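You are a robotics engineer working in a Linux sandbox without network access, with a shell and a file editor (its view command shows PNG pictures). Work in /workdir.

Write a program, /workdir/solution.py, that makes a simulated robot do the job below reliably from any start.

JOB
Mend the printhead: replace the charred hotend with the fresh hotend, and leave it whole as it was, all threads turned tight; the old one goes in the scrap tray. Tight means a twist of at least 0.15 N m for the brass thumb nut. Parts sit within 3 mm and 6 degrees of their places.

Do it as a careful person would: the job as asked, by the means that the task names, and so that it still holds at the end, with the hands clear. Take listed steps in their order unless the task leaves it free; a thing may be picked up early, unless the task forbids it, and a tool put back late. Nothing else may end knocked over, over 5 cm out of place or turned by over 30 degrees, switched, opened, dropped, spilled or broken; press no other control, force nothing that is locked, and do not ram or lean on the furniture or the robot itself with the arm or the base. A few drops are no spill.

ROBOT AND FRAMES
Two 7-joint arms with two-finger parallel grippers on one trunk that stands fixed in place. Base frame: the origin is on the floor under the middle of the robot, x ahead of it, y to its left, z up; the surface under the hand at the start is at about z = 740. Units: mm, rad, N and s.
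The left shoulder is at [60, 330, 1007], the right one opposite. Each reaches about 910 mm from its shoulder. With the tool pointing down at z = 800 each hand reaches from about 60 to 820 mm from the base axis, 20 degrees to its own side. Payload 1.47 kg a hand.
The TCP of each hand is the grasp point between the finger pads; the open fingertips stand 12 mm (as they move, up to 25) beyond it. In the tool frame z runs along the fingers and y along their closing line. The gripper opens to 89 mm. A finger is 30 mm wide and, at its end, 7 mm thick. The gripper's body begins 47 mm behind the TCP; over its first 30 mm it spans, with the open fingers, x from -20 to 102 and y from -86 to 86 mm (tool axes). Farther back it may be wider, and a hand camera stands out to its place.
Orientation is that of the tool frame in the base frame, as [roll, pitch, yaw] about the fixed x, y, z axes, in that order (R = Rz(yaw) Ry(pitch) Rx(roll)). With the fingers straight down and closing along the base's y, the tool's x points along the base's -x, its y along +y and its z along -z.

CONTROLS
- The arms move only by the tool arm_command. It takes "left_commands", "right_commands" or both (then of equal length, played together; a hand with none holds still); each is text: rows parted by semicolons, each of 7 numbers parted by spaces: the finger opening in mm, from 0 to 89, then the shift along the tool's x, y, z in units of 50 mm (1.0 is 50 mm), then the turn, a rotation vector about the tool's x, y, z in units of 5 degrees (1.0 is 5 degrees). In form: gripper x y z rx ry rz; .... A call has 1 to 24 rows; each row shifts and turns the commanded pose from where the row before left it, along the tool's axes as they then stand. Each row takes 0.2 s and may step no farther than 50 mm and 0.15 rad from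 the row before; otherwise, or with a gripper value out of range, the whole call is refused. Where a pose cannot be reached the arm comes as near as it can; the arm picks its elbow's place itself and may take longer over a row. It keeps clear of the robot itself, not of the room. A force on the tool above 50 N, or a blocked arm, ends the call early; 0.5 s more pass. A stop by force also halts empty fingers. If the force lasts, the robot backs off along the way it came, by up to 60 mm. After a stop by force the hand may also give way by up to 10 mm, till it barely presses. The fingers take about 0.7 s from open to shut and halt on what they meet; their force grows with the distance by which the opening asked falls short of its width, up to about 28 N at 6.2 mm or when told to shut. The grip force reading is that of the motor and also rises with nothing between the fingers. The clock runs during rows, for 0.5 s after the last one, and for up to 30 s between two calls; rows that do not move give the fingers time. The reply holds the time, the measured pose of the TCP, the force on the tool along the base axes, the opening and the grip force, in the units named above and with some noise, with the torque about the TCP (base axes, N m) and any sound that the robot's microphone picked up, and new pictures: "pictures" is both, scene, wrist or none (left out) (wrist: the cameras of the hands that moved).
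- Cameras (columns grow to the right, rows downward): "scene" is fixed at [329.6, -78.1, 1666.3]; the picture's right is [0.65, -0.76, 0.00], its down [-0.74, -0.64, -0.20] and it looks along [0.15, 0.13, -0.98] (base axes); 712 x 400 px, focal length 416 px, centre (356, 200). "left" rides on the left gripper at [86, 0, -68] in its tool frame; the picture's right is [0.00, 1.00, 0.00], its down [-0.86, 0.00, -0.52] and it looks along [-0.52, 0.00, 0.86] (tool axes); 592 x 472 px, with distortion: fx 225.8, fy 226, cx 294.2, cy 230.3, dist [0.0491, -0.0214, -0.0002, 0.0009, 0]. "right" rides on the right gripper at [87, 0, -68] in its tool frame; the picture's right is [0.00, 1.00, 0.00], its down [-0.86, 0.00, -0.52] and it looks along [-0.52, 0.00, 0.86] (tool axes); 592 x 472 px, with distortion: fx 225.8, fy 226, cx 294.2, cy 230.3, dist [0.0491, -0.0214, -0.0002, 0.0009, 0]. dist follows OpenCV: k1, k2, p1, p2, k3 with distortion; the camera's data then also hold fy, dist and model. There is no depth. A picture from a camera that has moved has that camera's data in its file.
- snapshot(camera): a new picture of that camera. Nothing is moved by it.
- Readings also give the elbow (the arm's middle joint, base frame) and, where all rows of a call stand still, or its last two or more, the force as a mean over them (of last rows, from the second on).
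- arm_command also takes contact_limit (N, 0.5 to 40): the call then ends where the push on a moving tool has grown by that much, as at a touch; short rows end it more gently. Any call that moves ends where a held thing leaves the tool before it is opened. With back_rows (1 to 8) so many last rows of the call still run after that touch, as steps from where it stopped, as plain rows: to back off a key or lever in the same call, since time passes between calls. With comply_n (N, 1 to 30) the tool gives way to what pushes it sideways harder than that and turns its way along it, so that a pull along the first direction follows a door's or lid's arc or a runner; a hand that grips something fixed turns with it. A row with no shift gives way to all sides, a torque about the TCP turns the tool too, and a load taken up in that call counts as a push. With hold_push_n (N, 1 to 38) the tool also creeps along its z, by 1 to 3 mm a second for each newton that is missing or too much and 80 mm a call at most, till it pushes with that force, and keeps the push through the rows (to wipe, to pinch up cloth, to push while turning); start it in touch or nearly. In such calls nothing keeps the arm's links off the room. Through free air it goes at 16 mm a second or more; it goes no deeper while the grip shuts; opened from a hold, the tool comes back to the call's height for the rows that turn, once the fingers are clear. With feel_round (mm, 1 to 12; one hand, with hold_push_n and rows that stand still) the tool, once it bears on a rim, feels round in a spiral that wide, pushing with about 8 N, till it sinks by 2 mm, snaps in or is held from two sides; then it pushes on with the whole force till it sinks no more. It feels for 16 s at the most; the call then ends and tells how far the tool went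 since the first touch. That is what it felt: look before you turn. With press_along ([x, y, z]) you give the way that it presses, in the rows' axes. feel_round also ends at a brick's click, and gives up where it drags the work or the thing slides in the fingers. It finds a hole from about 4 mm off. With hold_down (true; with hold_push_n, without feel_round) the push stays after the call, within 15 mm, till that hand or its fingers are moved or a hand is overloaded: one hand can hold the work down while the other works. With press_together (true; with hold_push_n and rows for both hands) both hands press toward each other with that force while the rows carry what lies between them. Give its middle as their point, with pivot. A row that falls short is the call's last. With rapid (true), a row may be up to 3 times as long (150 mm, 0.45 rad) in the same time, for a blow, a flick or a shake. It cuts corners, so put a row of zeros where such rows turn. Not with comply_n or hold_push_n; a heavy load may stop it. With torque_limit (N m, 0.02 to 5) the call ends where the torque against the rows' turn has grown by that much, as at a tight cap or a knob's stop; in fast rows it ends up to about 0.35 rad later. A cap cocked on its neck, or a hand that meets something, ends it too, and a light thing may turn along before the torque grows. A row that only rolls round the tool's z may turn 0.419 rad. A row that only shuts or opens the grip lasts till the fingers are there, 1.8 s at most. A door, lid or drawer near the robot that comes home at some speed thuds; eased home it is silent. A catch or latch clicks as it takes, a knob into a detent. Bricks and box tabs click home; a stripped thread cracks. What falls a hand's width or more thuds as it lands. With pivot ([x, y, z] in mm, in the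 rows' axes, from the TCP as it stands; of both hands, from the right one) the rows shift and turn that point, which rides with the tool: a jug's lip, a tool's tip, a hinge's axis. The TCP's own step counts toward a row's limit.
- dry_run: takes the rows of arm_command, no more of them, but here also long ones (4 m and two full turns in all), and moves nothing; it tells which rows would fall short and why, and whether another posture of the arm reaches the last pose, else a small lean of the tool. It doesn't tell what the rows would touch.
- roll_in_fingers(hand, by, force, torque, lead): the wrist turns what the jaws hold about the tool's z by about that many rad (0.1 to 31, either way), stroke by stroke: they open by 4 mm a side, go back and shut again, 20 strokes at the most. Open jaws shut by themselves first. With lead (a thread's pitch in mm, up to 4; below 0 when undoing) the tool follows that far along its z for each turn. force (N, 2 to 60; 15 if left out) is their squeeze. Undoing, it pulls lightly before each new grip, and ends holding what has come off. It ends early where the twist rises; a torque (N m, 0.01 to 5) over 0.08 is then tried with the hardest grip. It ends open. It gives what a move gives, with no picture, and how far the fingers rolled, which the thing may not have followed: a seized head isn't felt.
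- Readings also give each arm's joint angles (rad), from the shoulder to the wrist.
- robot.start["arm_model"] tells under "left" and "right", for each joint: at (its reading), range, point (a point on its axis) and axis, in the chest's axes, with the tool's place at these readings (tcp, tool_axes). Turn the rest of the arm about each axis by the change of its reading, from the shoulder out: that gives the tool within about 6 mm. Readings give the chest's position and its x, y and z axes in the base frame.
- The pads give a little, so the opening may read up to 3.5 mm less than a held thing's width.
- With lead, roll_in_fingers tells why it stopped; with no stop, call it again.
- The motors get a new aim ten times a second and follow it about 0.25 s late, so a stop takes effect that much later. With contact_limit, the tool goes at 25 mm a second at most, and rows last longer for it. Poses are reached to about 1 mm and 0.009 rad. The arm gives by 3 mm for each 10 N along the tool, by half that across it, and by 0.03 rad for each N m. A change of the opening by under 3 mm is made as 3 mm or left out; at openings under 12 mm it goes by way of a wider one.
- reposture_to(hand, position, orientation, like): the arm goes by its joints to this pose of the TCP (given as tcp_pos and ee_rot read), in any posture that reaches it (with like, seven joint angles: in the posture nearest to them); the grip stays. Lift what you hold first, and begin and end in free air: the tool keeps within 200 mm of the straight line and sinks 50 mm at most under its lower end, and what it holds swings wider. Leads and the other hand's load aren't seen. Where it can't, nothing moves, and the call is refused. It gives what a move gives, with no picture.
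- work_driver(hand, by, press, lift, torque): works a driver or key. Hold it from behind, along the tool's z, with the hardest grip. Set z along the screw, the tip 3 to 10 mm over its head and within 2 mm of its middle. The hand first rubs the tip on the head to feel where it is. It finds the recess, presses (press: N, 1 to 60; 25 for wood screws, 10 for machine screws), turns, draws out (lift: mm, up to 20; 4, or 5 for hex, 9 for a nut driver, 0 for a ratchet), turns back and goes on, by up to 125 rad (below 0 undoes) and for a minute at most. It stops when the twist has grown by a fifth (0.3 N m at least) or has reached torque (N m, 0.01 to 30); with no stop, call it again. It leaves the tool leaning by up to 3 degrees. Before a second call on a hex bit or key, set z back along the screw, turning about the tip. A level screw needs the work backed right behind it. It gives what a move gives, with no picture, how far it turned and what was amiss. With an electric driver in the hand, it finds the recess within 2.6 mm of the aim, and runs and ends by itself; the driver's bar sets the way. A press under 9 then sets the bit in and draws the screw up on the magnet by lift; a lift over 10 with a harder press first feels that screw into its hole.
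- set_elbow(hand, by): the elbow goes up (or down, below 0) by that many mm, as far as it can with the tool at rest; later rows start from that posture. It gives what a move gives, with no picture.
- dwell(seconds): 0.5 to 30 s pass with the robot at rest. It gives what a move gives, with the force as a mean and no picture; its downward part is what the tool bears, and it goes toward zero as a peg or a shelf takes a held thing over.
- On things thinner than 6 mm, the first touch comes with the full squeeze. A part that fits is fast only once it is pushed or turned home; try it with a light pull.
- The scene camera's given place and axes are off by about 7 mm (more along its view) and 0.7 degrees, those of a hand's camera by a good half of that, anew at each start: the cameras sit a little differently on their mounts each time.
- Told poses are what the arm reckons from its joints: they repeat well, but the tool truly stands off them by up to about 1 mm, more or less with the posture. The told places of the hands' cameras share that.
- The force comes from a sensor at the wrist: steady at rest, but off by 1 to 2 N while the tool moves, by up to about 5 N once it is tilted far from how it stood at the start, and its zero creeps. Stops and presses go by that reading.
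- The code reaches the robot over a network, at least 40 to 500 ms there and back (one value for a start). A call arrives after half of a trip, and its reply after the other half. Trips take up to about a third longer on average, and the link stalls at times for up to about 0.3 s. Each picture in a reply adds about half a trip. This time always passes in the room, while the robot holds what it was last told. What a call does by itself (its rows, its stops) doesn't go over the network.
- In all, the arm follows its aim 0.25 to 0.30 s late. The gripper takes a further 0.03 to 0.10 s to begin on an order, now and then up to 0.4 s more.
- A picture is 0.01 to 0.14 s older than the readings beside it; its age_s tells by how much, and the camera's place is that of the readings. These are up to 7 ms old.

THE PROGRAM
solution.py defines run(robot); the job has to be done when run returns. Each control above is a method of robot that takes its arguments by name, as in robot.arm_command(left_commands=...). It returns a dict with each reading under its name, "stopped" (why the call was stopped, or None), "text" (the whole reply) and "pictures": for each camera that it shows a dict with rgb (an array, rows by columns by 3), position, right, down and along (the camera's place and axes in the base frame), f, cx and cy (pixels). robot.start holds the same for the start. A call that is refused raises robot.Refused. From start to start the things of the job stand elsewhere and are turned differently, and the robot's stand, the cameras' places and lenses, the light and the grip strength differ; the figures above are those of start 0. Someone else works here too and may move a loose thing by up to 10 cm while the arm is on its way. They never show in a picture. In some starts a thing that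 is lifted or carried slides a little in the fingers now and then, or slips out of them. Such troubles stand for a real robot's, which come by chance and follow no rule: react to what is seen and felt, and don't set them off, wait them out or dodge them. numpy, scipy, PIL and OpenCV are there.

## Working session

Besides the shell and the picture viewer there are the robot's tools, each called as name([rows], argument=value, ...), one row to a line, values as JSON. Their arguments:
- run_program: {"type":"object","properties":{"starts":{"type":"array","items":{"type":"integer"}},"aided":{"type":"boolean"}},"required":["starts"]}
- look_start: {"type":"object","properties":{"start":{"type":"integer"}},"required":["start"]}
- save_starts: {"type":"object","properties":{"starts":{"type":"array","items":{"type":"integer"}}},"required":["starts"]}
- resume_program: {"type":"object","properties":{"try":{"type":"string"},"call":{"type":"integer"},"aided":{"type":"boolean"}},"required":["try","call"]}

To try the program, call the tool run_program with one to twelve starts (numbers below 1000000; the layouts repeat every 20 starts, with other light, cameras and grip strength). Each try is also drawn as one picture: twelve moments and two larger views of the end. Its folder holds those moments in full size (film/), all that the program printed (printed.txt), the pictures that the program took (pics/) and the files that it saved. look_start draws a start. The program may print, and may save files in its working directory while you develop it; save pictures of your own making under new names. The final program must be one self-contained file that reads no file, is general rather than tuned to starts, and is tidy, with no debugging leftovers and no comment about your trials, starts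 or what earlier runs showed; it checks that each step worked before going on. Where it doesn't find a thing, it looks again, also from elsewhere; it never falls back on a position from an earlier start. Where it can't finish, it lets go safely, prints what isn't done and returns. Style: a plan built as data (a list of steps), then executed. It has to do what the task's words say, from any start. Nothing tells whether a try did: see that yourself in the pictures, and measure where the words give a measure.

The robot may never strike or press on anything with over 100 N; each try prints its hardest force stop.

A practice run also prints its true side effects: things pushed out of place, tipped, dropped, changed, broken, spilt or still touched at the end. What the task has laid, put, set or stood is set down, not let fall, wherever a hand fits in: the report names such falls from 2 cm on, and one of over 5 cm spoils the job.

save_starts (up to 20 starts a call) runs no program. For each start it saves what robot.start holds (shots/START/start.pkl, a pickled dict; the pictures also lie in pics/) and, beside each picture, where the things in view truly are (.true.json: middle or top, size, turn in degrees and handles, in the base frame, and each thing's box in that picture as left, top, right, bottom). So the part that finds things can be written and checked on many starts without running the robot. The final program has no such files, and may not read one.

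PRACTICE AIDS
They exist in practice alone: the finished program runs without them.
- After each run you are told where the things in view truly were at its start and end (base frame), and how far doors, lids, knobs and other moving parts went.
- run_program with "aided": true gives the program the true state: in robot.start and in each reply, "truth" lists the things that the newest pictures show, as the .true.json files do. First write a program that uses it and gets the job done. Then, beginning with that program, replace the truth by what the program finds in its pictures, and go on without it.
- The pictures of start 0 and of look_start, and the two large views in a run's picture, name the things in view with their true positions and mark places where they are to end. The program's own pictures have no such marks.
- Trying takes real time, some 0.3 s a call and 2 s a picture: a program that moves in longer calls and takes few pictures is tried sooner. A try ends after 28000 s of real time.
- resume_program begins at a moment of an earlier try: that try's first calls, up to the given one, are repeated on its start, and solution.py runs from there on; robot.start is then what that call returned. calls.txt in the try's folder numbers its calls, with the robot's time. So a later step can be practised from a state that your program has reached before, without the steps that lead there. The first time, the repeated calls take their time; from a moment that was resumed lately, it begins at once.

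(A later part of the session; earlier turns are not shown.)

```bash
cd /workdir/dev; cat parts/p5_handling.py
```

```text
# ---------------------------------------------------------------------------
# Looking for, taking, carrying and laying down a part
# ---------------------------------------------------------------------------

CLEAR = 92.0                         # TCP over the board at which the fingers pass over everything
FINGER_ROOM = 32.0                   # a loose part that lies closer than this may be in the fingers' way
TIPPING_LEAN = np.radians(58.0)      # a part that is laid down leaning by this settles on its next face


def hover(hand, point, yaw, height, beyond=20.0):
    """Go over `point`, with the fingers `beyond` it and so out of the camera's way."""
    board = hand.carriage.origin[2]
    hand.rise(board + CLEAR)
    hand.move(hand.within_reach(at_height(point, board + height) + turn_z(yaw) @ [beyond, 0.0, 0.0]), yaw)


def view_from(hand, point, yaw, height, beyond=20.0):
    hover(hand, point, yaw, height, beyond)
    return hand.look()


def look_round(hand, point, height):
    """Four pictures of `point`, each from another side."""
    hand.jaws = OPEN
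    hover(hand, point, hand.yaw, height, 25.0)
    yaws = np.mean(hand.yaw_range()) + np.radians([-135.0, -45.0, 45.0, 135.0])
    return [view_from(hand, point, yaw, height, 25.0) for yaw in (yaws if hand.wrist * hand.sign < 0 else yaws[::-1])]


def behind(hand):
    """The yaw at which the camera is over the motor and looks at the studs."""
    return hand.facing(hand.carriage.yaw + np.pi)


def update_carriage(hand, view):
    """The carriage has some play in its frame: take its place from the view if that shows it."""
    fit = fit_carriage([view], hand.carriage, hand.mount)
    note("carriage", fit and hand.carriage.local(fit[0].origin), fit and np.degrees(fit[0].yaw))  #DEV
    if fit:
        hand.carriage = fit[0]


def look_at_carriage(hand):
    hand.jaws = OPEN
    update_carriage(hand, view_from(hand, hand.carriage.origin, behind(hand), 105.0))


def sightings(hand, part, view):
    """Places on the bench where the view shows the part's colour, the nearest to its last place first."""
    patch = Patch(view, hand.carriage.place([-20.0, 0.0, 15.0]), (180, 480), 1.5, hand.carriage.yaw)
    look = part.looks[0][0]
    image = evidence(view, hand.carriage, look, twins_of(hand, part)[look])
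    mask = ndimage.binary_opening(view.sample(patch.points, image) > 0.1)
    places = [at_height(middle, hand.carriage.origin[2]) for middle, _, _ in blobs(patch, mask, 60, 4000)]
    near = hand.carriage.place([*part.home, 0.0]) if part.place is None else part.place
    note("sightings", [hand.carriage.local(place)[:2].round().tolist() for place in places])  #DEV
    return sorted(places, key=lambda place: np.linalg.norm(place - near))[:2]


def likely_places(hand, part):
    """Where the part may lie: where it was left, then where looks from more and more places show it."""
    frame = hand.carriage
    if part.pose:
        yield at_height(part.place, frame.origin[2])
    first = frame.place([*part.home, 0.0]) if part.place is None else part.place
    for stand in [first] + [frame.place([x, hand.sign * y, 0.0]) for x, y in ((0, 0), (0, 220), (-90, -110), (90, 60))]:
        hand.jaws = OPEN
        for turn in (0.0, np.pi):
            yield from sightings(hand, part, view_from(hand, stand, hand.facing(frame.yaw + hand.sign * 0.3 + turn), 165.0, 0.0))
    yield from sightings(hand, part, View(hand.robot.snapshot(camera="scene")["pictures"]["scene"]))


def locate(hand, part):
    """Find a loose part's pose; returns the pictures that show it."""
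    searched = []
    for place in likely_places(hand, part):
        if sum(np.linalg.norm(place - earlier) < 25.0 for earlier in searched) > 1:
            continue
        searched.append(place)
        try:
            views = look_round(hand, place, CLEAR + 4.0)
        except OutOfReach:
            continue
        pose, rating = part.fit_to(views, hand.carriage, twins_of(hand, part), place)
        dev_located(hand, part, place, pose, rating)  #DEV
        if rating > part.least_rating:
            part.seen_at(pose, hand.carriage)
            return views
    part.pose = None
    raise Trouble(f"the {part.name} is not to be seen")


def grip_frame(grip):
    """The tool's frame in a grip."""
    axes = tool_axes(grip.yaw, grip.lean)
    return Frame(grip.middle - axes[:, 2] * (finger_reach(grip.width) - grip.depth), axes)


def hand_points(grip):
    """Points under and along the two fingers, from their open place to the part's sides, and under the camera."""
    inner, outer = grip.width / 2 + 2.5, (grip.width + JAW_ROOM) / 2 + 7.0
    profile = [(y, 0.0) for y in np.linspace(inner, outer, 4)] + [(outer + 2.5, 12.0), (outer + 5.0, 24.0), (outer + 12.0, 40.0)]
    fingers = [[x, sign * y, finger_reach(grip.width) - back]
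               for x in np.linspace(-FINGER_HALF, FINGER_HALF, 11) for sign in (-1, 1) for y, back in profile]
    return grip_frame(grip).place(np.r_[fingers, np.mgrid[70:116:5, -35:36:5, -47:-46].reshape(3, -1).T])


def astride_tray(hand, points):
    """Whether fingers at these points would have a wall of the tray between them."""
    local = hand.carriage.outer(hand.tray).local(points)
    inside = np.all(np.abs(local[local[:, 2] < TRAY_RIM, :2]) < (TRAY_SIZE - TRAY_WALL) / 2, axis=1)
    return inside.any() and not inside.all()


def choose_grip(hand, part, pose, views):
    """The grip with the most room for the fingers, by the relief and by where the views show bare board."""
    relief, board = Relief(hand, part, 1), hand.carriage.origin[2]
    patches = [Patch(view, at_height(pose.origin, board), 90.0, 1.0) for view in views]
    bare = np.any([bare_board(patch) for patch in patches], axis=0)
    grips, rated = part.grips(pose), []
    if not hand.reaches(pose.origin):
        grips += [leaning(grip, GRIP_LEAN, 2.0) for grip in grips if not grip.lean]
    for grip in grips:
        yaw, points, wrist = hand.facing(grip.yaw), hand_points(grip), grip_frame(grip).place(-HAND_LENGTH * UP)
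        if abs(wrap(yaw - grip.yaw)) > 0.02 or not hand.reaches(wrist) or astride_tray(hand, points):
            continue
        tried = sum(np.linalg.norm(grip.middle - other.middle) < 6.0 and abs(wrap(yaw - other.yaw, np.pi)) < 0.3
                    for other in part.refused)
        cost = grip.cost + part.tipping_cost(pose, grip) + 0.2 * abs(yaw - hand.yaw) + 12.0 * tried
        gaps = relief.gaps(points)
        cost += 50.0 * np.mean(gaps < -3.0) - np.clip(1.5 * gaps.min(), -10.0, 3.0)
        if patches:
            tips = points[points[:, 2] < min(points[:, 2].min() + 1.0, board + TRAY_RIM)]
            off_carriage = np.any(np.abs(hand.carriage.local(tips)[:, :2]) > FRAME_HALF + 2.0, axis=1)
            covered = ~bare[tuple(np.round(patches[0].index(tips)).astype(int).T)]
            cost += 14.0 * np.sum(covered & off_carriage) / max(len(tips), 1)
        rated.append((cost, grip._replace(yaw=yaw)))
    if not rated:
        raise Trouble(f"the fingers can't get at the {part.name}")
    cost, grip = min(rated, key=lambda item: item[0])
    note("grip", pose.local(grip.middle), np.degrees(wrap(grip.yaw - hand.carriage.yaw)).round(), np.array(grip[2:], float), "cost", float(cost), "clear", relief.gaps(hand_points(grip)).min())  #DEV
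    return grip


def shut_on(hand, part, pose, grip):
    """Shut the fingers, which stand round the part, and make sure that they have it."""
    hand.set_jaws(0.0)
    if not -5.0 < hand.opening - grip.width < 7.0:
        raise Trouble(f"the fingers did not get the {part.name}")
    tool = grip_frame(grip)
    hand.load, hand.hold = part, Frame(at_height(tool.origin, hand.position[2]), tool.axes).inner(pose)


def grasp(hand, part, pose, grip):
    """Come down round the part and take it."""
    point, fingers = grip_frame(grip).origin, hand_points(grip)
    over = pose.place(part.shape.points)[:, 2].max() - fingers[:, 2].min()
    over = max(over, -Relief(hand, part, 6).gaps(fingers).min()) + 4.0
    hand.jaws = grip.width + JAW_ROOM
    if np.linalg.norm((hand.position - point)[:2]) > 5.0 or abs(hand.yaw - grip.yaw) > 0.25:
        hover(hand, point, grip.yaw, max(CLEAR, point[2] + over + 10.0 - hand.carriage.origin[2]), 0.0)
    hand.line_up(point + over * UP, grip.yaw, grip.lean)
    part.refused.append(grip)
    spare = 2.0 if grip.usual else max(grip.depth - 3.0, 1.5)
    if hand.feel_down(point[2], step=4.0) and hand.position[2] > point[2] + spare:
        raise Trouble(f"the fingers do not get round the {part.name}")
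    shut_on(hand, part, pose, grip)


def open_and_rise(hand):
    hand.load = None
    hand.set_jaws(min(hand.opening + JAW_ROOM, OPEN))
    hand.rise(hand.position[2] + 35.0)


def release(hand):
    hand.load.leave(hand.held_pose())
    open_and_rise(hand)


def load_points(hand):
    """Points of the held part and of the fingertips, in the tool frame."""
    tips = [[x, y * (hand.opening / 2 + 7.0), finger_reach(hand.opening)] for x in (-FINGER_HALF, 0, FINGER_HALF) for y in (-1, 1)]
    return np.r_[hand.hold.place(hand.load.shape.points), tips]


def carry(hand, point, yaw):
    """Lift the held part just clear of all that is on the way, turn to `yaw` and bring the TCP over `point`."""
    local, relief, start = load_points(hand), Relief(hand, hand.load, 5), hand.position
    way = [Frame(start, tool_axes(turn)) for turn in np.linspace(hand.yaw, yaw, 40)]
    way += [Frame(place, tool_axes(yaw)) for place in np.linspace(start, at_height(point, start[2]), 80)]
    points = np.array([frame.place(local) for frame in way])
    lift = 6.0 - min(relief.gaps(points).min(), points[..., 2].min() - hand.carriage.origin[2] - TRAY_RIM)
    if hand.rise(start[2] + lift, step=5.0, contact_limit=8.0):
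        hand.play(hand.shift_rows(UP * (start[2] - hand.position[2]), 5.0), contact_limit=12.0)
        name = hand.load.name
        release(hand)
        raise Trouble(f"the {name} is stuck")
    hand.load.fitted = False
    hand.move(at_height(point, start[2] + max(lift, 0.0)), yaw, step=25.0)


def set_down(hand, spot, yaw, lean=0.0):
    """Bring the held part's middle over `spot`, lower it till it stands, and let go."""
    part, axes = hand.load, tool_axes(yaw, lean)
    point = at_height(spot - axes @ hand.hold.origin, spot[2] - (load_points(hand) @ axes.T)[:, 2].min())
    carry(hand, point, yaw)
    if lean or hand.position[2] > point[2] + 40.0:
        hand.move(point + 30.0 * UP, yaw, lean, step=20.0)
    touched = hand.feel_down(point[2] + 5.0, step=5.0) or hand.feel_down(point[2] - 16.0)
    note("set down", touched, float(hand.position[2] - point[2]))  #DEV
    if not touched or hand.position[2] > point[2] + 12.0:
        raise Trouble(f"the {part.name} finds no place to stand")
    release(hand)
    if lean:
        hand.move(at_height(hand.position, spot[2] + CLEAR), yaw)


def free_place(hand, part, wish, size):
    """A bare place on the board near `wish`, which is in the carriage frame, and apart from the other loose parts."""
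    frame = hand.carriage
    taken = [pose.place(other.shape.points) for other, pose in others(hand, part) if not other.fitted]
    wish, apart = frame.place([*wish, 0.0]), np.array(size) / 2 + 25.0

    def allowed(place):
        offsets = (np.abs(Frame(place, frame.yaw).local(points)[:, :2]) for points in taken)
        return hand.reaches(place) and not any(np.all(offset < apart, axis=1).any() for offset in offsets)

    for turn in (0.0, np.pi):
        spot = free_spot(view_from(hand, wish, hand.facing(hand.yaw + turn), 165.0, 45.0), wish, size, frame.yaw, allowed)
        note("free place", spot is not None and frame.local(spot))  #DEV
        if spot is not None:
            return spot
    raise Trouble("there is no free place on the board")


def lay_out(hand, part, pose, grip, wish):
    """Move the part to a free place on the board; one that lies on a wrong face is tipped to the next."""
    tip = part.tilt(pose) > 1.2 and grip.width > CLAMP_WIDTH
    if tip:
        wish = (-85.0, np.copysign(110.0, -hand.carriage.origin[1]))
    spot = free_place(hand, part, wish, np.maximum(part.footprint, 70.0 * tip))
    grasp(hand, part, pose, grip)
    if tip:
        set_down(hand, spot, behind(hand), TIPPING_LEAN)
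    else:
        set_down(hand, spot, part.resting_yaw(hand))


def fetch(hand, part):
    """Have the other hand bring a part that lies beyond this one's reach."""
    helper = hand.partner
    stand_aside(hand)
    try:
        views = locate(helper, part)
        lay_out(helper, part, part.pose, choose_grip(helper, part, part.pose, views), (-100.0, part.home[1]))
    finally:
        let_go(helper)
        stand_aside(helper)


def make_room(hand, part):
    """Lay the nuts and the clamp elsewhere if they lie close to the part; True if one did."""
    points = part.pose.place(part.shape.points)
    close = [other for other, pose in others(hand, part) if not other.fitted and not isinstance(other, Hotend)
             and cdist(points, pose.place(other.shape.points)).min() < FINGER_ROOM]
    for other in close:
        views = locate(hand, other)
        lay_out(hand, other, other.pose, choose_grip(hand, other, other.pose, views), other.home)
    return bool(close)


def find(hand, part):
    """Look at the part, in its seat or wherever it lies; returns the pictures that show a loose one."""
    if part.fitted:
        look_at_carriage(hand)
        return []
    return locate(hand, part)


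def find_grip(hand, part, views):
    """The part's pose and the best grip on it; a loose one is first brought within reach and given room."""
    if part.fitted:
        pose = part.whereabouts(hand.carriage)
        return pose, choose_grip(hand, part, pose, views)
    if not hand.reaches(part.place) and hand.partner.reaches(part.place):
        fetch(hand, part)
        views = locate(hand, part)
    grip = choose_grip(hand, part, part.pose, views)
    cramped = len(part.refused) > 1 or Relief(hand, part, 1).gaps(hand_points(grip)).min() < 0.0
    if cramped and make_room(hand, part):
        views = locate(hand, part)
        grip = choose_grip(hand, part, part.pose, views)
    return part.pose, grip


def let_go(hand):
    """Lay down what the hand holds, at a free place or else right below, and bring the fingers clear."""
    if hand.load and not hand.load.fitted:
        part = hand.load
        try:
            carry(hand, hand.position, hand.yaw)
            set_down(hand, free_place(hand, part, (-100.0, part.home[1]), part.footprint), part.resting_yaw(hand))
        except Trouble:
            if hand.load:
                hand.feel_down(hand.carriage.origin[2], step=5.0)
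                release(hand)
    if hand.jaws < JAW_ROOM:
        open_and_rise(hand)
    hand.rise(BOARD_HEIGHT + CLEAR + 5.0)
    hand.move(hand.position)


def stand_aside(hand, _=None):
    hand.rise(BOARD_HEIGHT + CLEAR)
    hand.move([400.0, hand.sign * 360.0, 1020.0], hand.facing(hand.sign * np.pi / 2))
    hand.raise_elbow()
```

```bash
cd /workdir/dev; cat parts/p6_steps.py parts/p7_plan.py; cat build.py lint.py ed.py hooks.py
```

```text
# ---------------------------------------------------------------------------
# Steps.  Each begins and ends with an empty hand, and can be begun anew.
# ---------------------------------------------------------------------------

SEATED, TIGHT, FIRM = 0.1, 0.17, 0.21    # twists (N m): met the seat; surely over the 0.15 asked for; aimed at
ASIDE = [(0.0, 0.0), (0.7, 0.0), (-0.7, 0.0), (0.0, 0.0), (1.4, 0.0), (-1.4, 0.0), (0.0, 0.8), (0.0, -0.8), (2.1, 0.0), (0.0, 0.0)]


def carriage_guesses(hand):
    """Where the carriage may be: by what is known, then by looks from more and more places."""
    if hand.partner.carriage:
        yield hand.partner.carriage.origin
    yield from guess_carriages(hand.look(), BOARD_HEIGHT)[:2]
    yield from guess_carriages(View(hand.robot.snapshot(camera="scene")["pictures"]["scene"]), BOARD_HEIGHT)[:2]
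    for x, y in ((520.0, 0.0), (600.0, hand.sign * 150.0), (400.0, 0.0)):
        hand.move([x, y, 1020.0], hand.facing(hand.sign * 0.2))
        yield from guess_carriages(hand.look(), BOARD_HEIGHT)[:2]


def feel_top(hand, part, search=4.0):
    """Touch the top of a fitted part with the fingertips; returns by how much it stands too high."""
    hand.jaws = 6.0
    point = hand.carriage.place(part.top) + finger_reach(hand.jaws) * UP
    hover(hand, point, hand.facing(hand.carriage.yaw, np.pi), max(CLEAR, part.top[2] + 36.0 + search), 0.0)
    touched = hand.feel_down(point[2] + search, step=5.0) or hand.feel_down(point[2] - search)
    excess = hand.position[2] - point[2]
    note("top", part.name, touched, float(excess))  #DEV
    hand.rise(hand.position[2] + 15.0)
    if not touched:
        raise Trouble(f"the {part.name} is not felt in its place")
    return excess


def survey(hand, nut):
    """Find the carriage, learn how this hand's camera sits, and feel the carriage's height."""
    hand.jaws, hand.mount = OPEN, np.zeros(6)
    hand.rise(BOARD_HEIGHT + 170.0)
    for guess in carriage_guesses(hand):
        hand.move(hand.within_reach(guess + [15.0, 0.0, 170.0]), hand.facing(hand.sign * 0.2))
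        hand.carriage = search_carriage(hand.look(), guess)
        if hand.carriage:
            break
    else:
        raise Trouble("the carriage is not to be seen")
    views = look_round(hand, hand.carriage.place([15.0, 0.0, 0.0]), 102.0)
    for felt in (False, True):
        fit = fit_carriage(views, hand.carriage, hand.mount, calibrate=True, with_nuts=True)
        if fit is None:
            raise Trouble("the pictures of the carriage do not agree")
        hand.carriage, hand.mount = fit
        if not felt:
            hand.carriage.origin[2] += feel_top(hand, nut, 14.0)


def nut_grip(hand, nut, yaw):
    """The nut's pose on its stud, and the grip for turning it."""
    pose = hand.carriage.outer(nut.seat)
    pose.origin[2] += np.clip(nut.backed, 0.0, THREAD_LENGTH)
    return pose, Grip(pose.origin, yaw, NUT_WIDTH, 3.6, 0.0)


def regrip_nut(hand, nut, yaw):
    """Open, turn the wrist back round the nut, centre on it and shut again; returns the twist read while open."""
    pose, grip = nut_grip(hand, nut, yaw)
    hand.load, hand.jaws = None, grip.width + JAW_ROOM
    hand.play([hand.row()] + hand.roll_rows(yaw - hand.yaw))
    hand.move(hand.position + (grip_frame(grip).origin - hand.position) * [0.5, 0.5, 1.0])
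    idle = hand.twist
    shut_on(hand, nut, pose, grip)
    return idle


def wrist_span(hand, nut):
    """Go over the nut; returns the least and the greatest yaw there."""
    hand.jaws = NUT_WIDTH + JAW_ROOM
    hover(hand, hand.carriage.place(nut.top), hand.yaw, CLEAR + 14.0, 0.0)
    return hand.yaw_range()


def comes_free(hand):
    """Pull lightly on the held nut; True if it follows."""
    height = hand.position[2]
    hand.play(hand.shift_rows(3.5 * UP, 3.5) + [hand.row()])
    return hand.position[2] - height > 2.0


def unscrew(hand, nut):
    """Turn the nut back stroke by stroke; ends holding it, free of the thread but still on its stud."""
    low, high = wrist_span(hand, nut)
    grasp(hand, nut, *nut_grip(hand, nut, low))
    for _ in range(12):
        hand.play(hand.roll_rows(high - hand.yaw))
        nut.backed += PITCH * (high - low) / (2 * np.pi)
        if nut.backed > THREAD_LENGTH - 0.5 and comes_free(hand):
            yaw = high - (high - nut.resting_yaw(hand)) % np.pi
            hand.play(hand.roll_rows(yaw - hand.yaw))
            nut.fitted = False
            return yaw
        regrip_nut(hand, nut, low)
    raise Trouble(f"the {nut.name} does not come off")


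def lies_clear(hand, part):
    """Whether a loose part lies on the bench beside the carriage."""
    points = hand.carriage.local(part.pose.place(part.shape.points))
    return points[:, 2].min() < 3.0 and np.all(np.any(np.abs(points[:, :2]) > FRAME_HALF, axis=1))


def take_off(hand, part):
    """Take a nut or the clamp off the printhead and lay it on the board."""
    views = find(hand, part)
    if part.fitted and isinstance(part, Nut):
        spot = free_place(hand, part, part.home, part.footprint)
        set_down(hand, spot, unscrew(hand, part))
    elif part.fitted or not lies_clear(hand, part):
        lay_out(hand, part, *find_grip(hand, part, views), part.home)


def look_for_tray(hand, _=None):
    """The tray's frame.  Its first sight, with nothing lying against it, holds unless it has clearly moved."""
    frame, hand.jaws = hand.carriage, OPEN
    for y, turn in ((130.0, np.pi), (220.0, 0.0), (0.0, np.pi), (-60.0, 0.0)):
        tray = find_tray(view_from(hand, frame.place([0.0, y, 0.0]), hand.facing(frame.yaw + turn), 190.0, 0.0), frame)
        if tray:
            if hand.tray is None or np.linalg.norm(frame.local(tray.origin) - hand.tray.origin) > 8.0:
                hand.tray = hand.partner.tray = frame.inner(tray)
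            note("tray", hand.tray.origin, float(np.degrees(hand.tray.yaw)))  #DEV
            return frame.outer(hand.tray)
    raise Trouble("the scrap tray is not to be seen")


def scrap(hand, hotend):
    """Lay the hotend in the scrap tray, and see that it lies there."""
    for _ in range(3):
        tray = look_for_tray(hand)
        views = find(hand, hotend)
        points = tray.local(hotend.whereabouts(hand.carriage).place(hotend.shape.points))
        if np.all(np.abs(points[:, :2]) < TRAY_SIZE / 2 + 2.0) and points[:, 2].min() < TRAY_FLOOR + 4.0:
            return
        from_seat = hotend.fitted
        grasp(hand, hotend, *find_grip(hand, hotend, views))
        if from_seat:
            carry(hand, hand.position - hand.carriage.axes @ [22.0, 0.0, 0.0], hand.yaw)
        yaw = hand.facing(hand.yaw + tray.yaw - hand.held_pose().yaw, np.pi)
        set_down(hand, tray.place([0.0, 0.0, TRAY_FLOOR]), yaw)
    raise Trouble(f"the {hotend.name} does not stay in the tray")


def take_for_fitting(hand, part):
    """Take the part in its usual grip, after laying it out anew if need be; False if it is found in its place."""
    for _ in range(6):
        views = find(hand, part)
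        if part.fitted:
            return False
        pose, grip = find_grip(hand, part, views)
        if grip.usual and part.settled(pose, hand.carriage.origin[2]):
            grasp(hand, part, pose, grip)
            return True
        lay_out(hand, part, pose, grip, part.home)
    raise Trouble(f"the {part.name} does not come to lie right")


def aim(hand, part):
    """See how the part sits in the fingers; returns the TCP's place and the yaw that bring it into its seat."""
    view = hand.look()
    update_carriage(hand, view)
    expected, seat = hand.held_pose(), hand.carriage.outer(part.seat)
    held = part.in_hand(view, expected)
    if held is None:
        raise Trouble(f"the {part.name} sits askew in the fingers")
    # To the camera a shift toward it and a slide downward look alike, so that direction is trusted in part only.
    sight, turn = turn_z(hand.yaw)[:, 0], part.misalignment(held, seat)
    note("held", part.name, (held.origin - expected.origin) @ turn_z(hand.yaw), float(np.degrees(turn)))  #DEV
    middle = held.origin - 0.4 * sight * (sight @ (held.origin - expected.origin))
    return seat.origin + part.standoff * UP + turn_z(turn) @ (hand.position - middle), hand.yaw + turn


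def insert(hand, part):
    """Lower the held part into its seat; where it catches, look again and try a little aside."""
    for aside in ASIDE:
        point, yaw = aim(hand, part)
        hand.line_up(point + hand.carriage.axes @ [*aside, part.entry + 2.0], yaw)
        touched = hand.feel_down(point[2] - 5.0, step=1.5)
        note("insert", part.name, aside, touched, (hand.position - point) @ turn_z(yaw))  #DEV
        if not touched:
            break
        if hand.position[2] < point[2] + 2.5:
            return
        hand.rise(point[2] + part.entry + 9.0)
    raise Trouble(f"the {part.name} does not go into its place")


def fit(hand, part):
    """Put a loose part in its place: a nut on the start of its thread, the others fully home."""
    look_at_carriage(hand)
    if part.fitted or not take_for_fitting(hand, part):
        return
    seat, yaw = hand.carriage.outer(part.seat), behind(hand)
    point = seat.origin - tool_axes(yaw) @ hand.hold.origin
    if isinstance(part, Hotend):
        carry(hand, point - hand.carriage.axes @ [22.0, 0.0, 0.0], yaw)
    carry(hand, point, yaw)
    insert(hand, part)
    release(hand)
    if isinstance(part, Nut):
        part.backed = THREAD_LENGTH
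    elif feel_top(hand, part) > 1.8:
        raise Trouble(f"the {part.name} stands too high")
    part.fitted = True


def tighten(hand, nut, yaw):
    """Turn the nut on in small steps, so far that the pads ride over its knurl; returns the greatest twist felt."""
    idle, twists = regrip_nut(hand, nut, yaw + 1.1), []
    while len(twists) < 14 or len(twists) < 28 and SEATED < max(twists) < FIRM:
        hand.play(hand.roll_rows(-0.08) + [hand.row()])
        twists.append(hand.twist - idle)
    note("twist", float(max(twists)), len(twists))  #DEV
    return max(twists)


def run_down(hand, nut, low, high):
    """Turn the held nut on stroke by stroke, and tighten it where it resists; returns the greatest twist felt."""
    for _ in range(13):
        hand.play(hand.shift_rows(-1.2 * UP, 2.0))
        resists = hand.play(hand.roll_rows(low - high, FAST_ROLL if nut.backed > 1.2 else 0.14), torque_limit=0.09)
        nut.backed -= PITCH * (high - hand.yaw) / (2 * np.pi)
        note("resists with backed", float(nut.backed)) if resists else None  #DEV
        twist = tighten(hand, nut, (low + high) / 2) if resists else 0.0
        if twist > SEATED:
            return twist
        regrip_nut(hand, nut, high)
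    return 0.0


def screw_on(hand, nut):
    """Put the nut on its stud, run it down and turn it tight."""
    fit(hand, nut)
    low, high = wrist_span(hand, nut)
    grasp(hand, nut, *nut_grip(hand, nut, high))
    twist = run_down(hand, nut, low, high)
    open_and_rise(hand)
    nut.backed = feel_top(hand, nut, 8.0)
    if nut.backed > 1.8:
        take_off(hand, nut)
        raise Trouble(f"the {nut.name} does not go home on its thread")
    if twist < TIGHT:
        raise Trouble(f"the {nut.name} is not tight")
# ---------------------------------------------------------------------------
# The plan
# ---------------------------------------------------------------------------

Step = namedtuple("Step", "title action hand part")
ATTEMPTS = 8


def build_plan(robot):
    left_nut, right_nut = Nut("left thumb nut", STUD_Y), Nut("right thumb nut", -STUD_Y)
    clamp, charred, fresh = Clamp("clamp"), Hotend("charred hotend", fresh=False), Hotend("fresh hotend", fresh=True)
    left, right = (Hand(robot, side, [left_nut, right_nut, clamp, charred, fresh]) for side in ("left", "right"))
    left.partner, right.partner = right, left
    return [
        Step("clear the right hand", stand_aside, right, None),
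        Step("clear the left hand", stand_aside, left, None),
        Step("find the printhead with the left hand", survey, left, left_nut),
        Step("find the scrap tray", look_for_tray, left, None),
        Step("clear the left hand", stand_aside, left, None),
        Step("find the printhead with the right hand", survey, right, right_nut),
        Step("take off the right thumb nut", take_off, right, right_nut),
        Step("clear the right hand", stand_aside, right, None),
        Step("take off the left thumb nut", take_off, left, left_nut),
        Step("take off the clamp", take_off, left, clamp),
        Step("lay the charred hotend in the scrap tray", scrap, left, charred),
        Step("clear the left hand", stand_aside, left, None),
        Step("seat the fresh hotend", fit, right, fresh),
        Step("clear the right hand", stand_aside, right, None),
        Step("put the clamp back", fit, left, clamp),
        Step("screw the left thumb nut on tight", screw_on, left, left_nut),
        Step("clear the left hand", stand_aside, left, None),
        Step("screw the right thumb nut on tight", screw_on, right, right_nut),
        Step("clear the right hand", stand_aside, right, None),
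    ]


def attempt(robot, title, action, *arguments):
    """Do one action; if it meets trouble, say so and return False."""
    try:
        action(*arguments)
    except (Trouble, robot.Refused) as trouble:
        print(f"{title}: {trouble}")
        note("TROUBLE", trouble)  #DEV
        return False
    return True


def carry_out(robot, step):
    """Do a step, anew after each trouble; True once it has worked."""
    for _ in range(ATTEMPTS):
        if attempt(robot, step.title, step.action, step.hand, step.part):
            return True
        attempt(robot, "let go", let_go, step.hand)
        attempt(robot, "clear the hand", stand_aside, step.hand)
    return False


def run(robot):
    plan = build_plan(robot)
    plan = dev_start(robot, plan)  #DEV
    for number, step in enumerate(plan):
        dev_step(step)  #DEV
        if not carry_out(robot, step):
            print("Not done: " + "; ".join(later.title for later in plan[number:] if later.part))
            return
    print("The printhead is mended.")
"""build.py [final] | [resume RUNDIR INDEX [STOP]] | [extra=FILE]"""
import sys, glob, re
HEAD = '''"""Mend the printhead: swap the charred hotend for the fresh one and close the printhead again."""

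from collections import namedtuple
from contextlib import suppress

import cv2
import numpy as np
from scipy import ndimage
from scipy.optimize import least_squares
from scipy.spatial.distance import cdist
from scipy.spatial.transform import Rotation as Rot
'''
args = [a for a in sys.argv[1:] if not a.startswith('extra=')]
src = '\n\n'.join([HEAD] + [open(f).read() for f in sorted(glob.glob('/workdir/dev/parts/p*.py'))])
if args[:1] == ['final']:
    src = ''.join(l for l in src.splitlines(True) if '#DEV' not in l)
else:
    src += '\n\n' + open('/workdir/dev/hooks.py').read()
    if args[:1] == ['resume']:
        st = [s for s in map(eval, open(f'/workdir/runs/{args[1]}/states.txt')) if s['index'] == int(args[2])][0]
        import pickle
        for f in sorted(glob.glob(f'/workdir/runs/{args[1]}/v*.pkl'))[:30]:
            d = pickle.load(open(f, 'rb')); st['hands'][d['side']]['camera'] = ('A', ((d['pic']['position'] - d['tcp']) @ d['axes']).tolist())
        if len(args) > 3: st['stop'] = int(args[3])
        src += f'\nRESUME = {st!r}\n'; print('resume at call', st['calls'])
    for a in sys.argv[1:]:
        if a.startswith('extra='): src += '\n' + open(a[6:]).read()
open('/workdir/solution.py', 'w').write(src); compile(src, 'solution.py', 'exec'); print(len(src.splitlines()), 'lines')
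import ast, sys, builtins, symtable, collections
src=open('/workdir/solution.py').read(); top=symtable.symtable(src,'s','exec')
defined={s.get_name() for s in top.get_symbols() if s.is_assigned() or s.is_imported()}|set(dir(builtins))
used=collections.Counter()
def walk(t):
    for s in t.get_symbols():
        if s.is_referenced() and (s.is_global() or t is top):
            used[s.get_name()]+=1
            if s.get_name() not in defined: print('undefined',s.get_name(),'in',t.get_name())
    for c in t.get_children(): walk(c)
walk(top)
print('unused:',[n for n in defined-set(dir(builtins)) if not used[n] and n!='run'])
print('long lines:',[i+1 for i,l in enumerate(src.splitlines()) if len(l)>120][:40] if 'DEV' not in src else '-')
def sub(p, a, b, new):
    p='/workdir/dev/'+p; s=open(p).read(); i=s.index(a); j=s.index(b,i) if b else len(s)
    open(p,'w').write(s[:i]+new+s[j:])
def rep(p, old, new):
    p='/workdir/dev/'+p; s=open(p).read(); assert s.count(old)==1,(old,s.count(old)); open(p,'w').write(s.replace(old,new))
# ---- dev hooks ----
import pickle, base64, time
np.set_printoptions(precision=2, suppress=True, linewidth=200)
DEV = dict(log=None, calls=0, t=0.0, pics=0, plan=None, truth=None)
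RESUME = None
def note(*a):
    if DEV['log'] is None: DEV['log'] = open('log.txt', 'w')
    print('#', *[round(x, 3) if isinstance(x, float) else x for x in a], file=DEV['log'], flush=True)
SHORT = {'brass thumb nut': 'nut', 'hotend clamp': 'clamp', 'fresh hotend': 'fresh', 'charred hotend': 'char', 'scrap tray': 'tray', 'printhead carriage': 'car'}
def truths(rep): return ' '.join(f"{SHORT[x['name']]}{[int(v) for v in x['centre']]}y{x['yaw']:.0f}t{x['tilt']}".replace(' ', '') for x in rep.get('truth') or [] if x['name'] in SHORT)
class Spy:
    def __init__(s, robot): s.r, s.start, s.Refused = robot, robot.start, robot.Refused
    def __getattr__(s, name):
        def call(**kw):
            rep = getattr(s.r, name)(**kw); DEV['calls'] += 1; DEV['rep'] = rep
            if name == 'snapshot':
                note(DEV['calls'], 'look', kw['camera'], truths(rep)); return rep
            if name == 'reposture_to':
                note(DEV['calls'], 'reposture', rep[kw['hand'] + '_joint angles']); return rep
            h = 'left' if 'left_commands' in kw or kw.get('hand') == 'left' else 'right'
            rows = kw.get(h + '_commands', '').split(';')
            extra = [l[:130] for l in rep['text'].split('\n') if not l.startswith(('left_', 'right_', 'chest', 't:', 'right joints', 'left joints', 'stops so far'))]
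            extra = ['TOUCH' if 'as much as was asked' in l and 'force' in l else l for l in extra]
            R = Rot.from_euler('xyz', rep[h + '_ee_rot']).as_matrix(); DEV['t'] = rep['t']
            if 'pictures' in kw:
                note(DEV['calls'], 'look', h[0], rep[h + '_tcp_pos'], truths(rep)); return rep
            print(DEV['calls'], '%.1f' % rep['t'], h[0], len(rows), 'g%s' % rows[0].split('.')[0].strip(), rep[h + '_tcp_pos'], 'y%.1f' % np.degrees(np.arctan2(-R[1, 0], -R[0, 0])), 'j%.2f' % rep[h + '_joint angles'][6],
                  'F', rep[h + '_contact_force'], 'T', rep[h + '_ft_torque'][2], 'o', rep[h + '_opening'], *[f'{k}={v}' for k, v in kw.items() if 'commands' not in k], *extra, file=DEV['log'], flush=True)
            return rep
        return call
_look = Hand.look
def fr_(f): return f and (f.origin.tolist(), f.axes.tolist())
def _spy_look(h):
    v = _look(h); v.number = DEV['calls']
    pic = dict(v.picture); pic['rgb'] = np.asarray(pic['rgb'], np.uint8)
    pickle.dump(dict(pic=pic, truth=DEV['rep'].get('truth'), mount=h.mount, carriage=fr_(h.carriage), tcp=h.position, yaw=h.yaw, axes=h.tool.axes, side=h.side, load=h.load and h.load.name, hold=fr_(h.load and h.hold)), open('v%03d.pkl' % DEV['calls'], 'wb'))
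    DEV.setdefault('looks', []).append(DEV['calls'])
    return v
Hand.look = _spy_look
def dev_located(hand, part, place, pose, rating):
    key = {'left thumb nut': 'nut', 'right thumb nut': 'nut', 'clamp': 'clamp', 'fresh hotend': 'fresh', 'charred hotend': 'char'}[part.name]
    tr = [x for x in DEV['rep'].get('truth') or [] if SHORT.get(x['name']) == key]
    tr = min(tr, key=lambda x: np.linalg.norm(np.array(x['centre']) - (pose.origin if pose else place))) if tr else None
    note('LOCATED', key, pose and hand.carriage.local(pose.origin), pose and 'az %.0f tilt %.0f' % (np.degrees(pose.yaw), np.degrees(part.tilt(pose))), 'rating', rating, tr and pose and ('err', (pose.origin - tr['centre']).round(1).tolist(), tr['yaw'], tr['tilt']))
    with open('located.txt', 'a') as f:
        print(repr(dict(looks=DEV['looks'][-4:], part=part.name, place=place.tolist(), pose=fr_(pose), rating=float(rating), truth=tr, others=[(o.name, fr_(p)) for o, p in others(hand, part)])), file=f)
def dev_state(plan):
    hands = {s.hand.side: {k: getattr(s.hand, k) for k in ('mount', 'carriage', 'tray', 'yaw', 'wrist', 'jaws')} for s in plan}
    parts = {p.name: {k: getattr(p, k) for k in ('fitted', 'pose', 'place', 'heading', 'backed') if hasattr(p, k)} for p in plan[0].hand.parts}
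    def plain(v): return ('F', fr_(v)) if isinstance(v, Frame) else ('A', v.tolist()) if isinstance(v, np.ndarray) else v if v is None or isinstance(v, bool) else float(v)
    return {n: {a: {k: plain(v) for k, v in d.items()} for a, d in g.items()} for n, g in (('hands', hands), ('parts', parts))}
def dev_start(robot, plan):
    note('start'); DEV['plan'] = plan
    DEV['rng'] = np.random.default_rng(int(abs(robot.start['left_tcp_pos'][0]) * 10) + DROPS['seed'])
    spy = Spy(robot)
    for s in plan: s.hand.robot = spy
    if RESUME:
        def rich(v): return (Frame(*v[1]) if v[0] == 'F' else np.array(v[1])) if isinstance(v, tuple) else v
        DEV['calls'] = RESUME['calls']
        for s in plan: vars(s.hand).update({k: rich(v) for k, v in RESUME['hands'][s.hand.side].items()})
        for p in plan[0].hand.parts: vars(p).update({k: rich(v) for k, v in RESUME['parts'][p.name].items()})
        return plan[RESUME['index']:RESUME.get('stop')]
    return plan
def dev_step(step):
    index = [s is step for s in DEV['plan']].index(True); DEV['dropped'] = 0; DEV['index'] = index
    note('STEP', index, step.title, 'after call', DEV['calls'], 't', DEV['t'])
    with open('states.txt', 'a') as f: print(repr(dict(dev_state(DEV['plan']), index=index, calls=DEV['calls'])), file=f)
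# ---- deliberate drops, to practise the recovery ----
DROPS = dict(p=0.0, seed=0, span=(2, 22))
_carry, _play, _grasp, _release = carry, Hand.play, grasp, release
def grasp(hand, part, pose, grip):
    DEV['drop'] = None; DEV['armed'] = True
    return _grasp(hand, part, pose, grip)
def release(hand):
    DEV['drop'] = None
    return _release(hand)
def carry(hand, point, yaw):
    p, span = DROPS.get(DEV['index'], (DROPS['p'], DROPS['span']))
    if DEV.pop('armed', None) and not DEV['dropped'] and DEV['rng'].random() < p:
        DEV['drop'] = int(DEV['rng'].integers(*span)); DEV['dropped'] += 1
    return _carry(hand, point, yaw)
def _drop_play(h, rows, **guards):
    k = DEV.get('drop')
    if k is None or not h.load: return _play(h, rows, **guards)
    if k >= len(rows):
        DEV['drop'] = k - len(rows); return _play(h, rows, **guards)
    DEV['drop'] = None; wide = '%.1f' % min(h.opening + 8, 89)
    rows = rows[:k] + [' '.join([wide] + r.split()[1:]) for r in (rows[k:k + 3] + [h.row()] * 3)[:3]]
    load, h.load = h.load, None
    _play(h, rows, **guards); note('DROPPED', load.name, h.carriage.local(h.position))
    h.load = load; h.rise(h.position[2] + 8) if False else None
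    h.load = None; h.jaws = float(wide); h.rise(h.carriage.origin[2] + CLEAR); load.leave(h.held_pose(), known=False)
    raise Trouble('dev drop of the ' + load.name)
Hand.play = _drop_play
_build_plan = build_plan
def build_plan(robot):
    for side in ('left', 'right'):
        if side not in robot.start['pictures']: robot.start['pictures'][side] = robot.snapshot(camera=side)['pictures'][side]
    return _build_plan(robot)
```

```bash
cd /workdir/dev; cp -r parts parts_023b; grep -nE '^.{121,}$' parts/*.py | grep -v '#DEV'
```

```text
parts/p0_model.py:110:            rim, beyond = (arc(z, radius, -100.0, 100.0)[:, ::-1] * [end, 1, 1] + [end * STUD_Y, 0, 0] for radius in (6.7, 8.3))
parts/p0_model.py:112:        edges.append(Edge(line(-18, 18, sign * 5.7, 7.0), line(-18, 18, sign * 7.3, 7.0), None, 1.0, np.array([0.0, 0.0, 1.0])))
parts/p0_model.py:113:        edges.append(Edge(line(-10, 10, sign * 6.5, 0.5), line(-10, 10, sign * 6.5, -1.5), RED, 1.5, np.array([0.0, sign, 0.0])))
parts/p0_model.py:122:    edges = [Edge(arc(x, SINK_RADIUS), arc(x + shift, SINK_RADIUS), LIGHT, 0.5) for x in FINS[:-1] for shift in (-1.55, 1.55)]
parts/p0_model.py:123:    edges += [Edge(arc(28.6, 8.0, -40, 40), arc(31.6, 4.3, -40, 40), LIGHT, 2.0), Edge(arc(30.2, 8.0), arc(33.2, 4.3), LIGHT, 2.0)]
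parts/p2b_find.py:10:    mask = cv2.morphologyEx(mask.astype(np.uint8), cv2.MORPH_OPEN, cv2.getStructuringElement(cv2.MORPH_ELLIPSE, (81, 81))) > 0
parts/p2c_fit.py:5:    colours = colours[view.shows(spots) & colour_mask(colours[None], "board")[0] & (grey(colours) > 0.6 * np.median(grey(colours)))]
parts/p2c_fit.py:64:    return total / len(views) / sum(max(edge.weight, 0.0) * (1.0 if edge.normal is None else 0.5) for edge in shape.edges)
parts/p3_hand.py:156:            self.read(self.robot.reposture_to(hand=self.side, position=self.position.tolist(), orientation=angles, like=like))
parts/p4_parts.py:16:    return grip._replace(lean=lean, depth=grip.depth - FINGER_HALF * np.tan(abs(lean)), cost=grip.cost + cost, usual=False)
parts/p4_parts.py:114:                      cost + 0.15 * abs(aside) + 0.4 * (depths[0] - depth), tilt < LEVEL and aside == 0 and depth == depths[0])
parts/p4_parts.py:115:                 for yaw, width, cost in ways for turn in (0.0, np.pi) for aside in (0, -6, 6, -11, 11) for depth in depths]
parts/p4_parts.py:116:        return grips + [leaning(Grip(disc + turn_z(yaw + turn) @ [3.0, 0.0, 0.0], yaw + turn, width, 4.5, cost), -GRIP_LEAN, -4.0)
parts/p4_parts.py:154:        found = [find_spot(view, Frame(pose.origin, pose.yaw).place([x, 0.0, CLAMP_HEIGHT / 2]), CLAMP_HOLE, 2.0, 7.0, redness)
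parts/p4_parts.py:171:        super().__init__(name, hotend_shape(fresh), Frame([SEAT_X, 0.0, SEAT_Z]), (-70.0, -130.0 if fresh else 110.0), not fresh)
parts/p4_parts.py:181:        stations = [(3, sink, 7.0, 2.0), (-10, sink, 7.0, 2.3), (16, sink, 7.0, 2.3), (-20, sink, 7.0, 2.8), (26, sink, 7.0, 2.8),
parts/p5_handling.py:69:            yield from sightings(hand, part, view_from(hand, stand, hand.facing(frame.yaw + hand.sign * 0.3 + turn), 165.0, 0.0))
parts/p5_handling.py:102:    profile = [(y, 0.0) for y in np.linspace(inner, outer, 4)] + [(outer + 2.5, 12.0), (outer + 5.0, 24.0), (outer + 12.0, 40.0)]
parts/p5_handling.py:183:    tips = [[x, y * (hand.opening / 2 + 7.0), finger_reach(hand.opening)] for x in (-FINGER_HALF, 0, FINGER_HALF) for y in (-1, 1)]
parts/p5_handling.py:230:        spot = free_spot(view_from(hand, wish, hand.facing(hand.yaw + turn), 165.0, 45.0), wish, size, frame.yaw, allowed)
parts/p6_steps.py:6:ASIDE = [(0.0, 0.0), (0.7, 0.0), (-0.7, 0.0), (0.0, 0.0), (1.4, 0.0), (-1.4, 0.0), (0.0, 0.8), (0.0, -0.8), (2.1, 0.0), (0.0, 0.0)]
```

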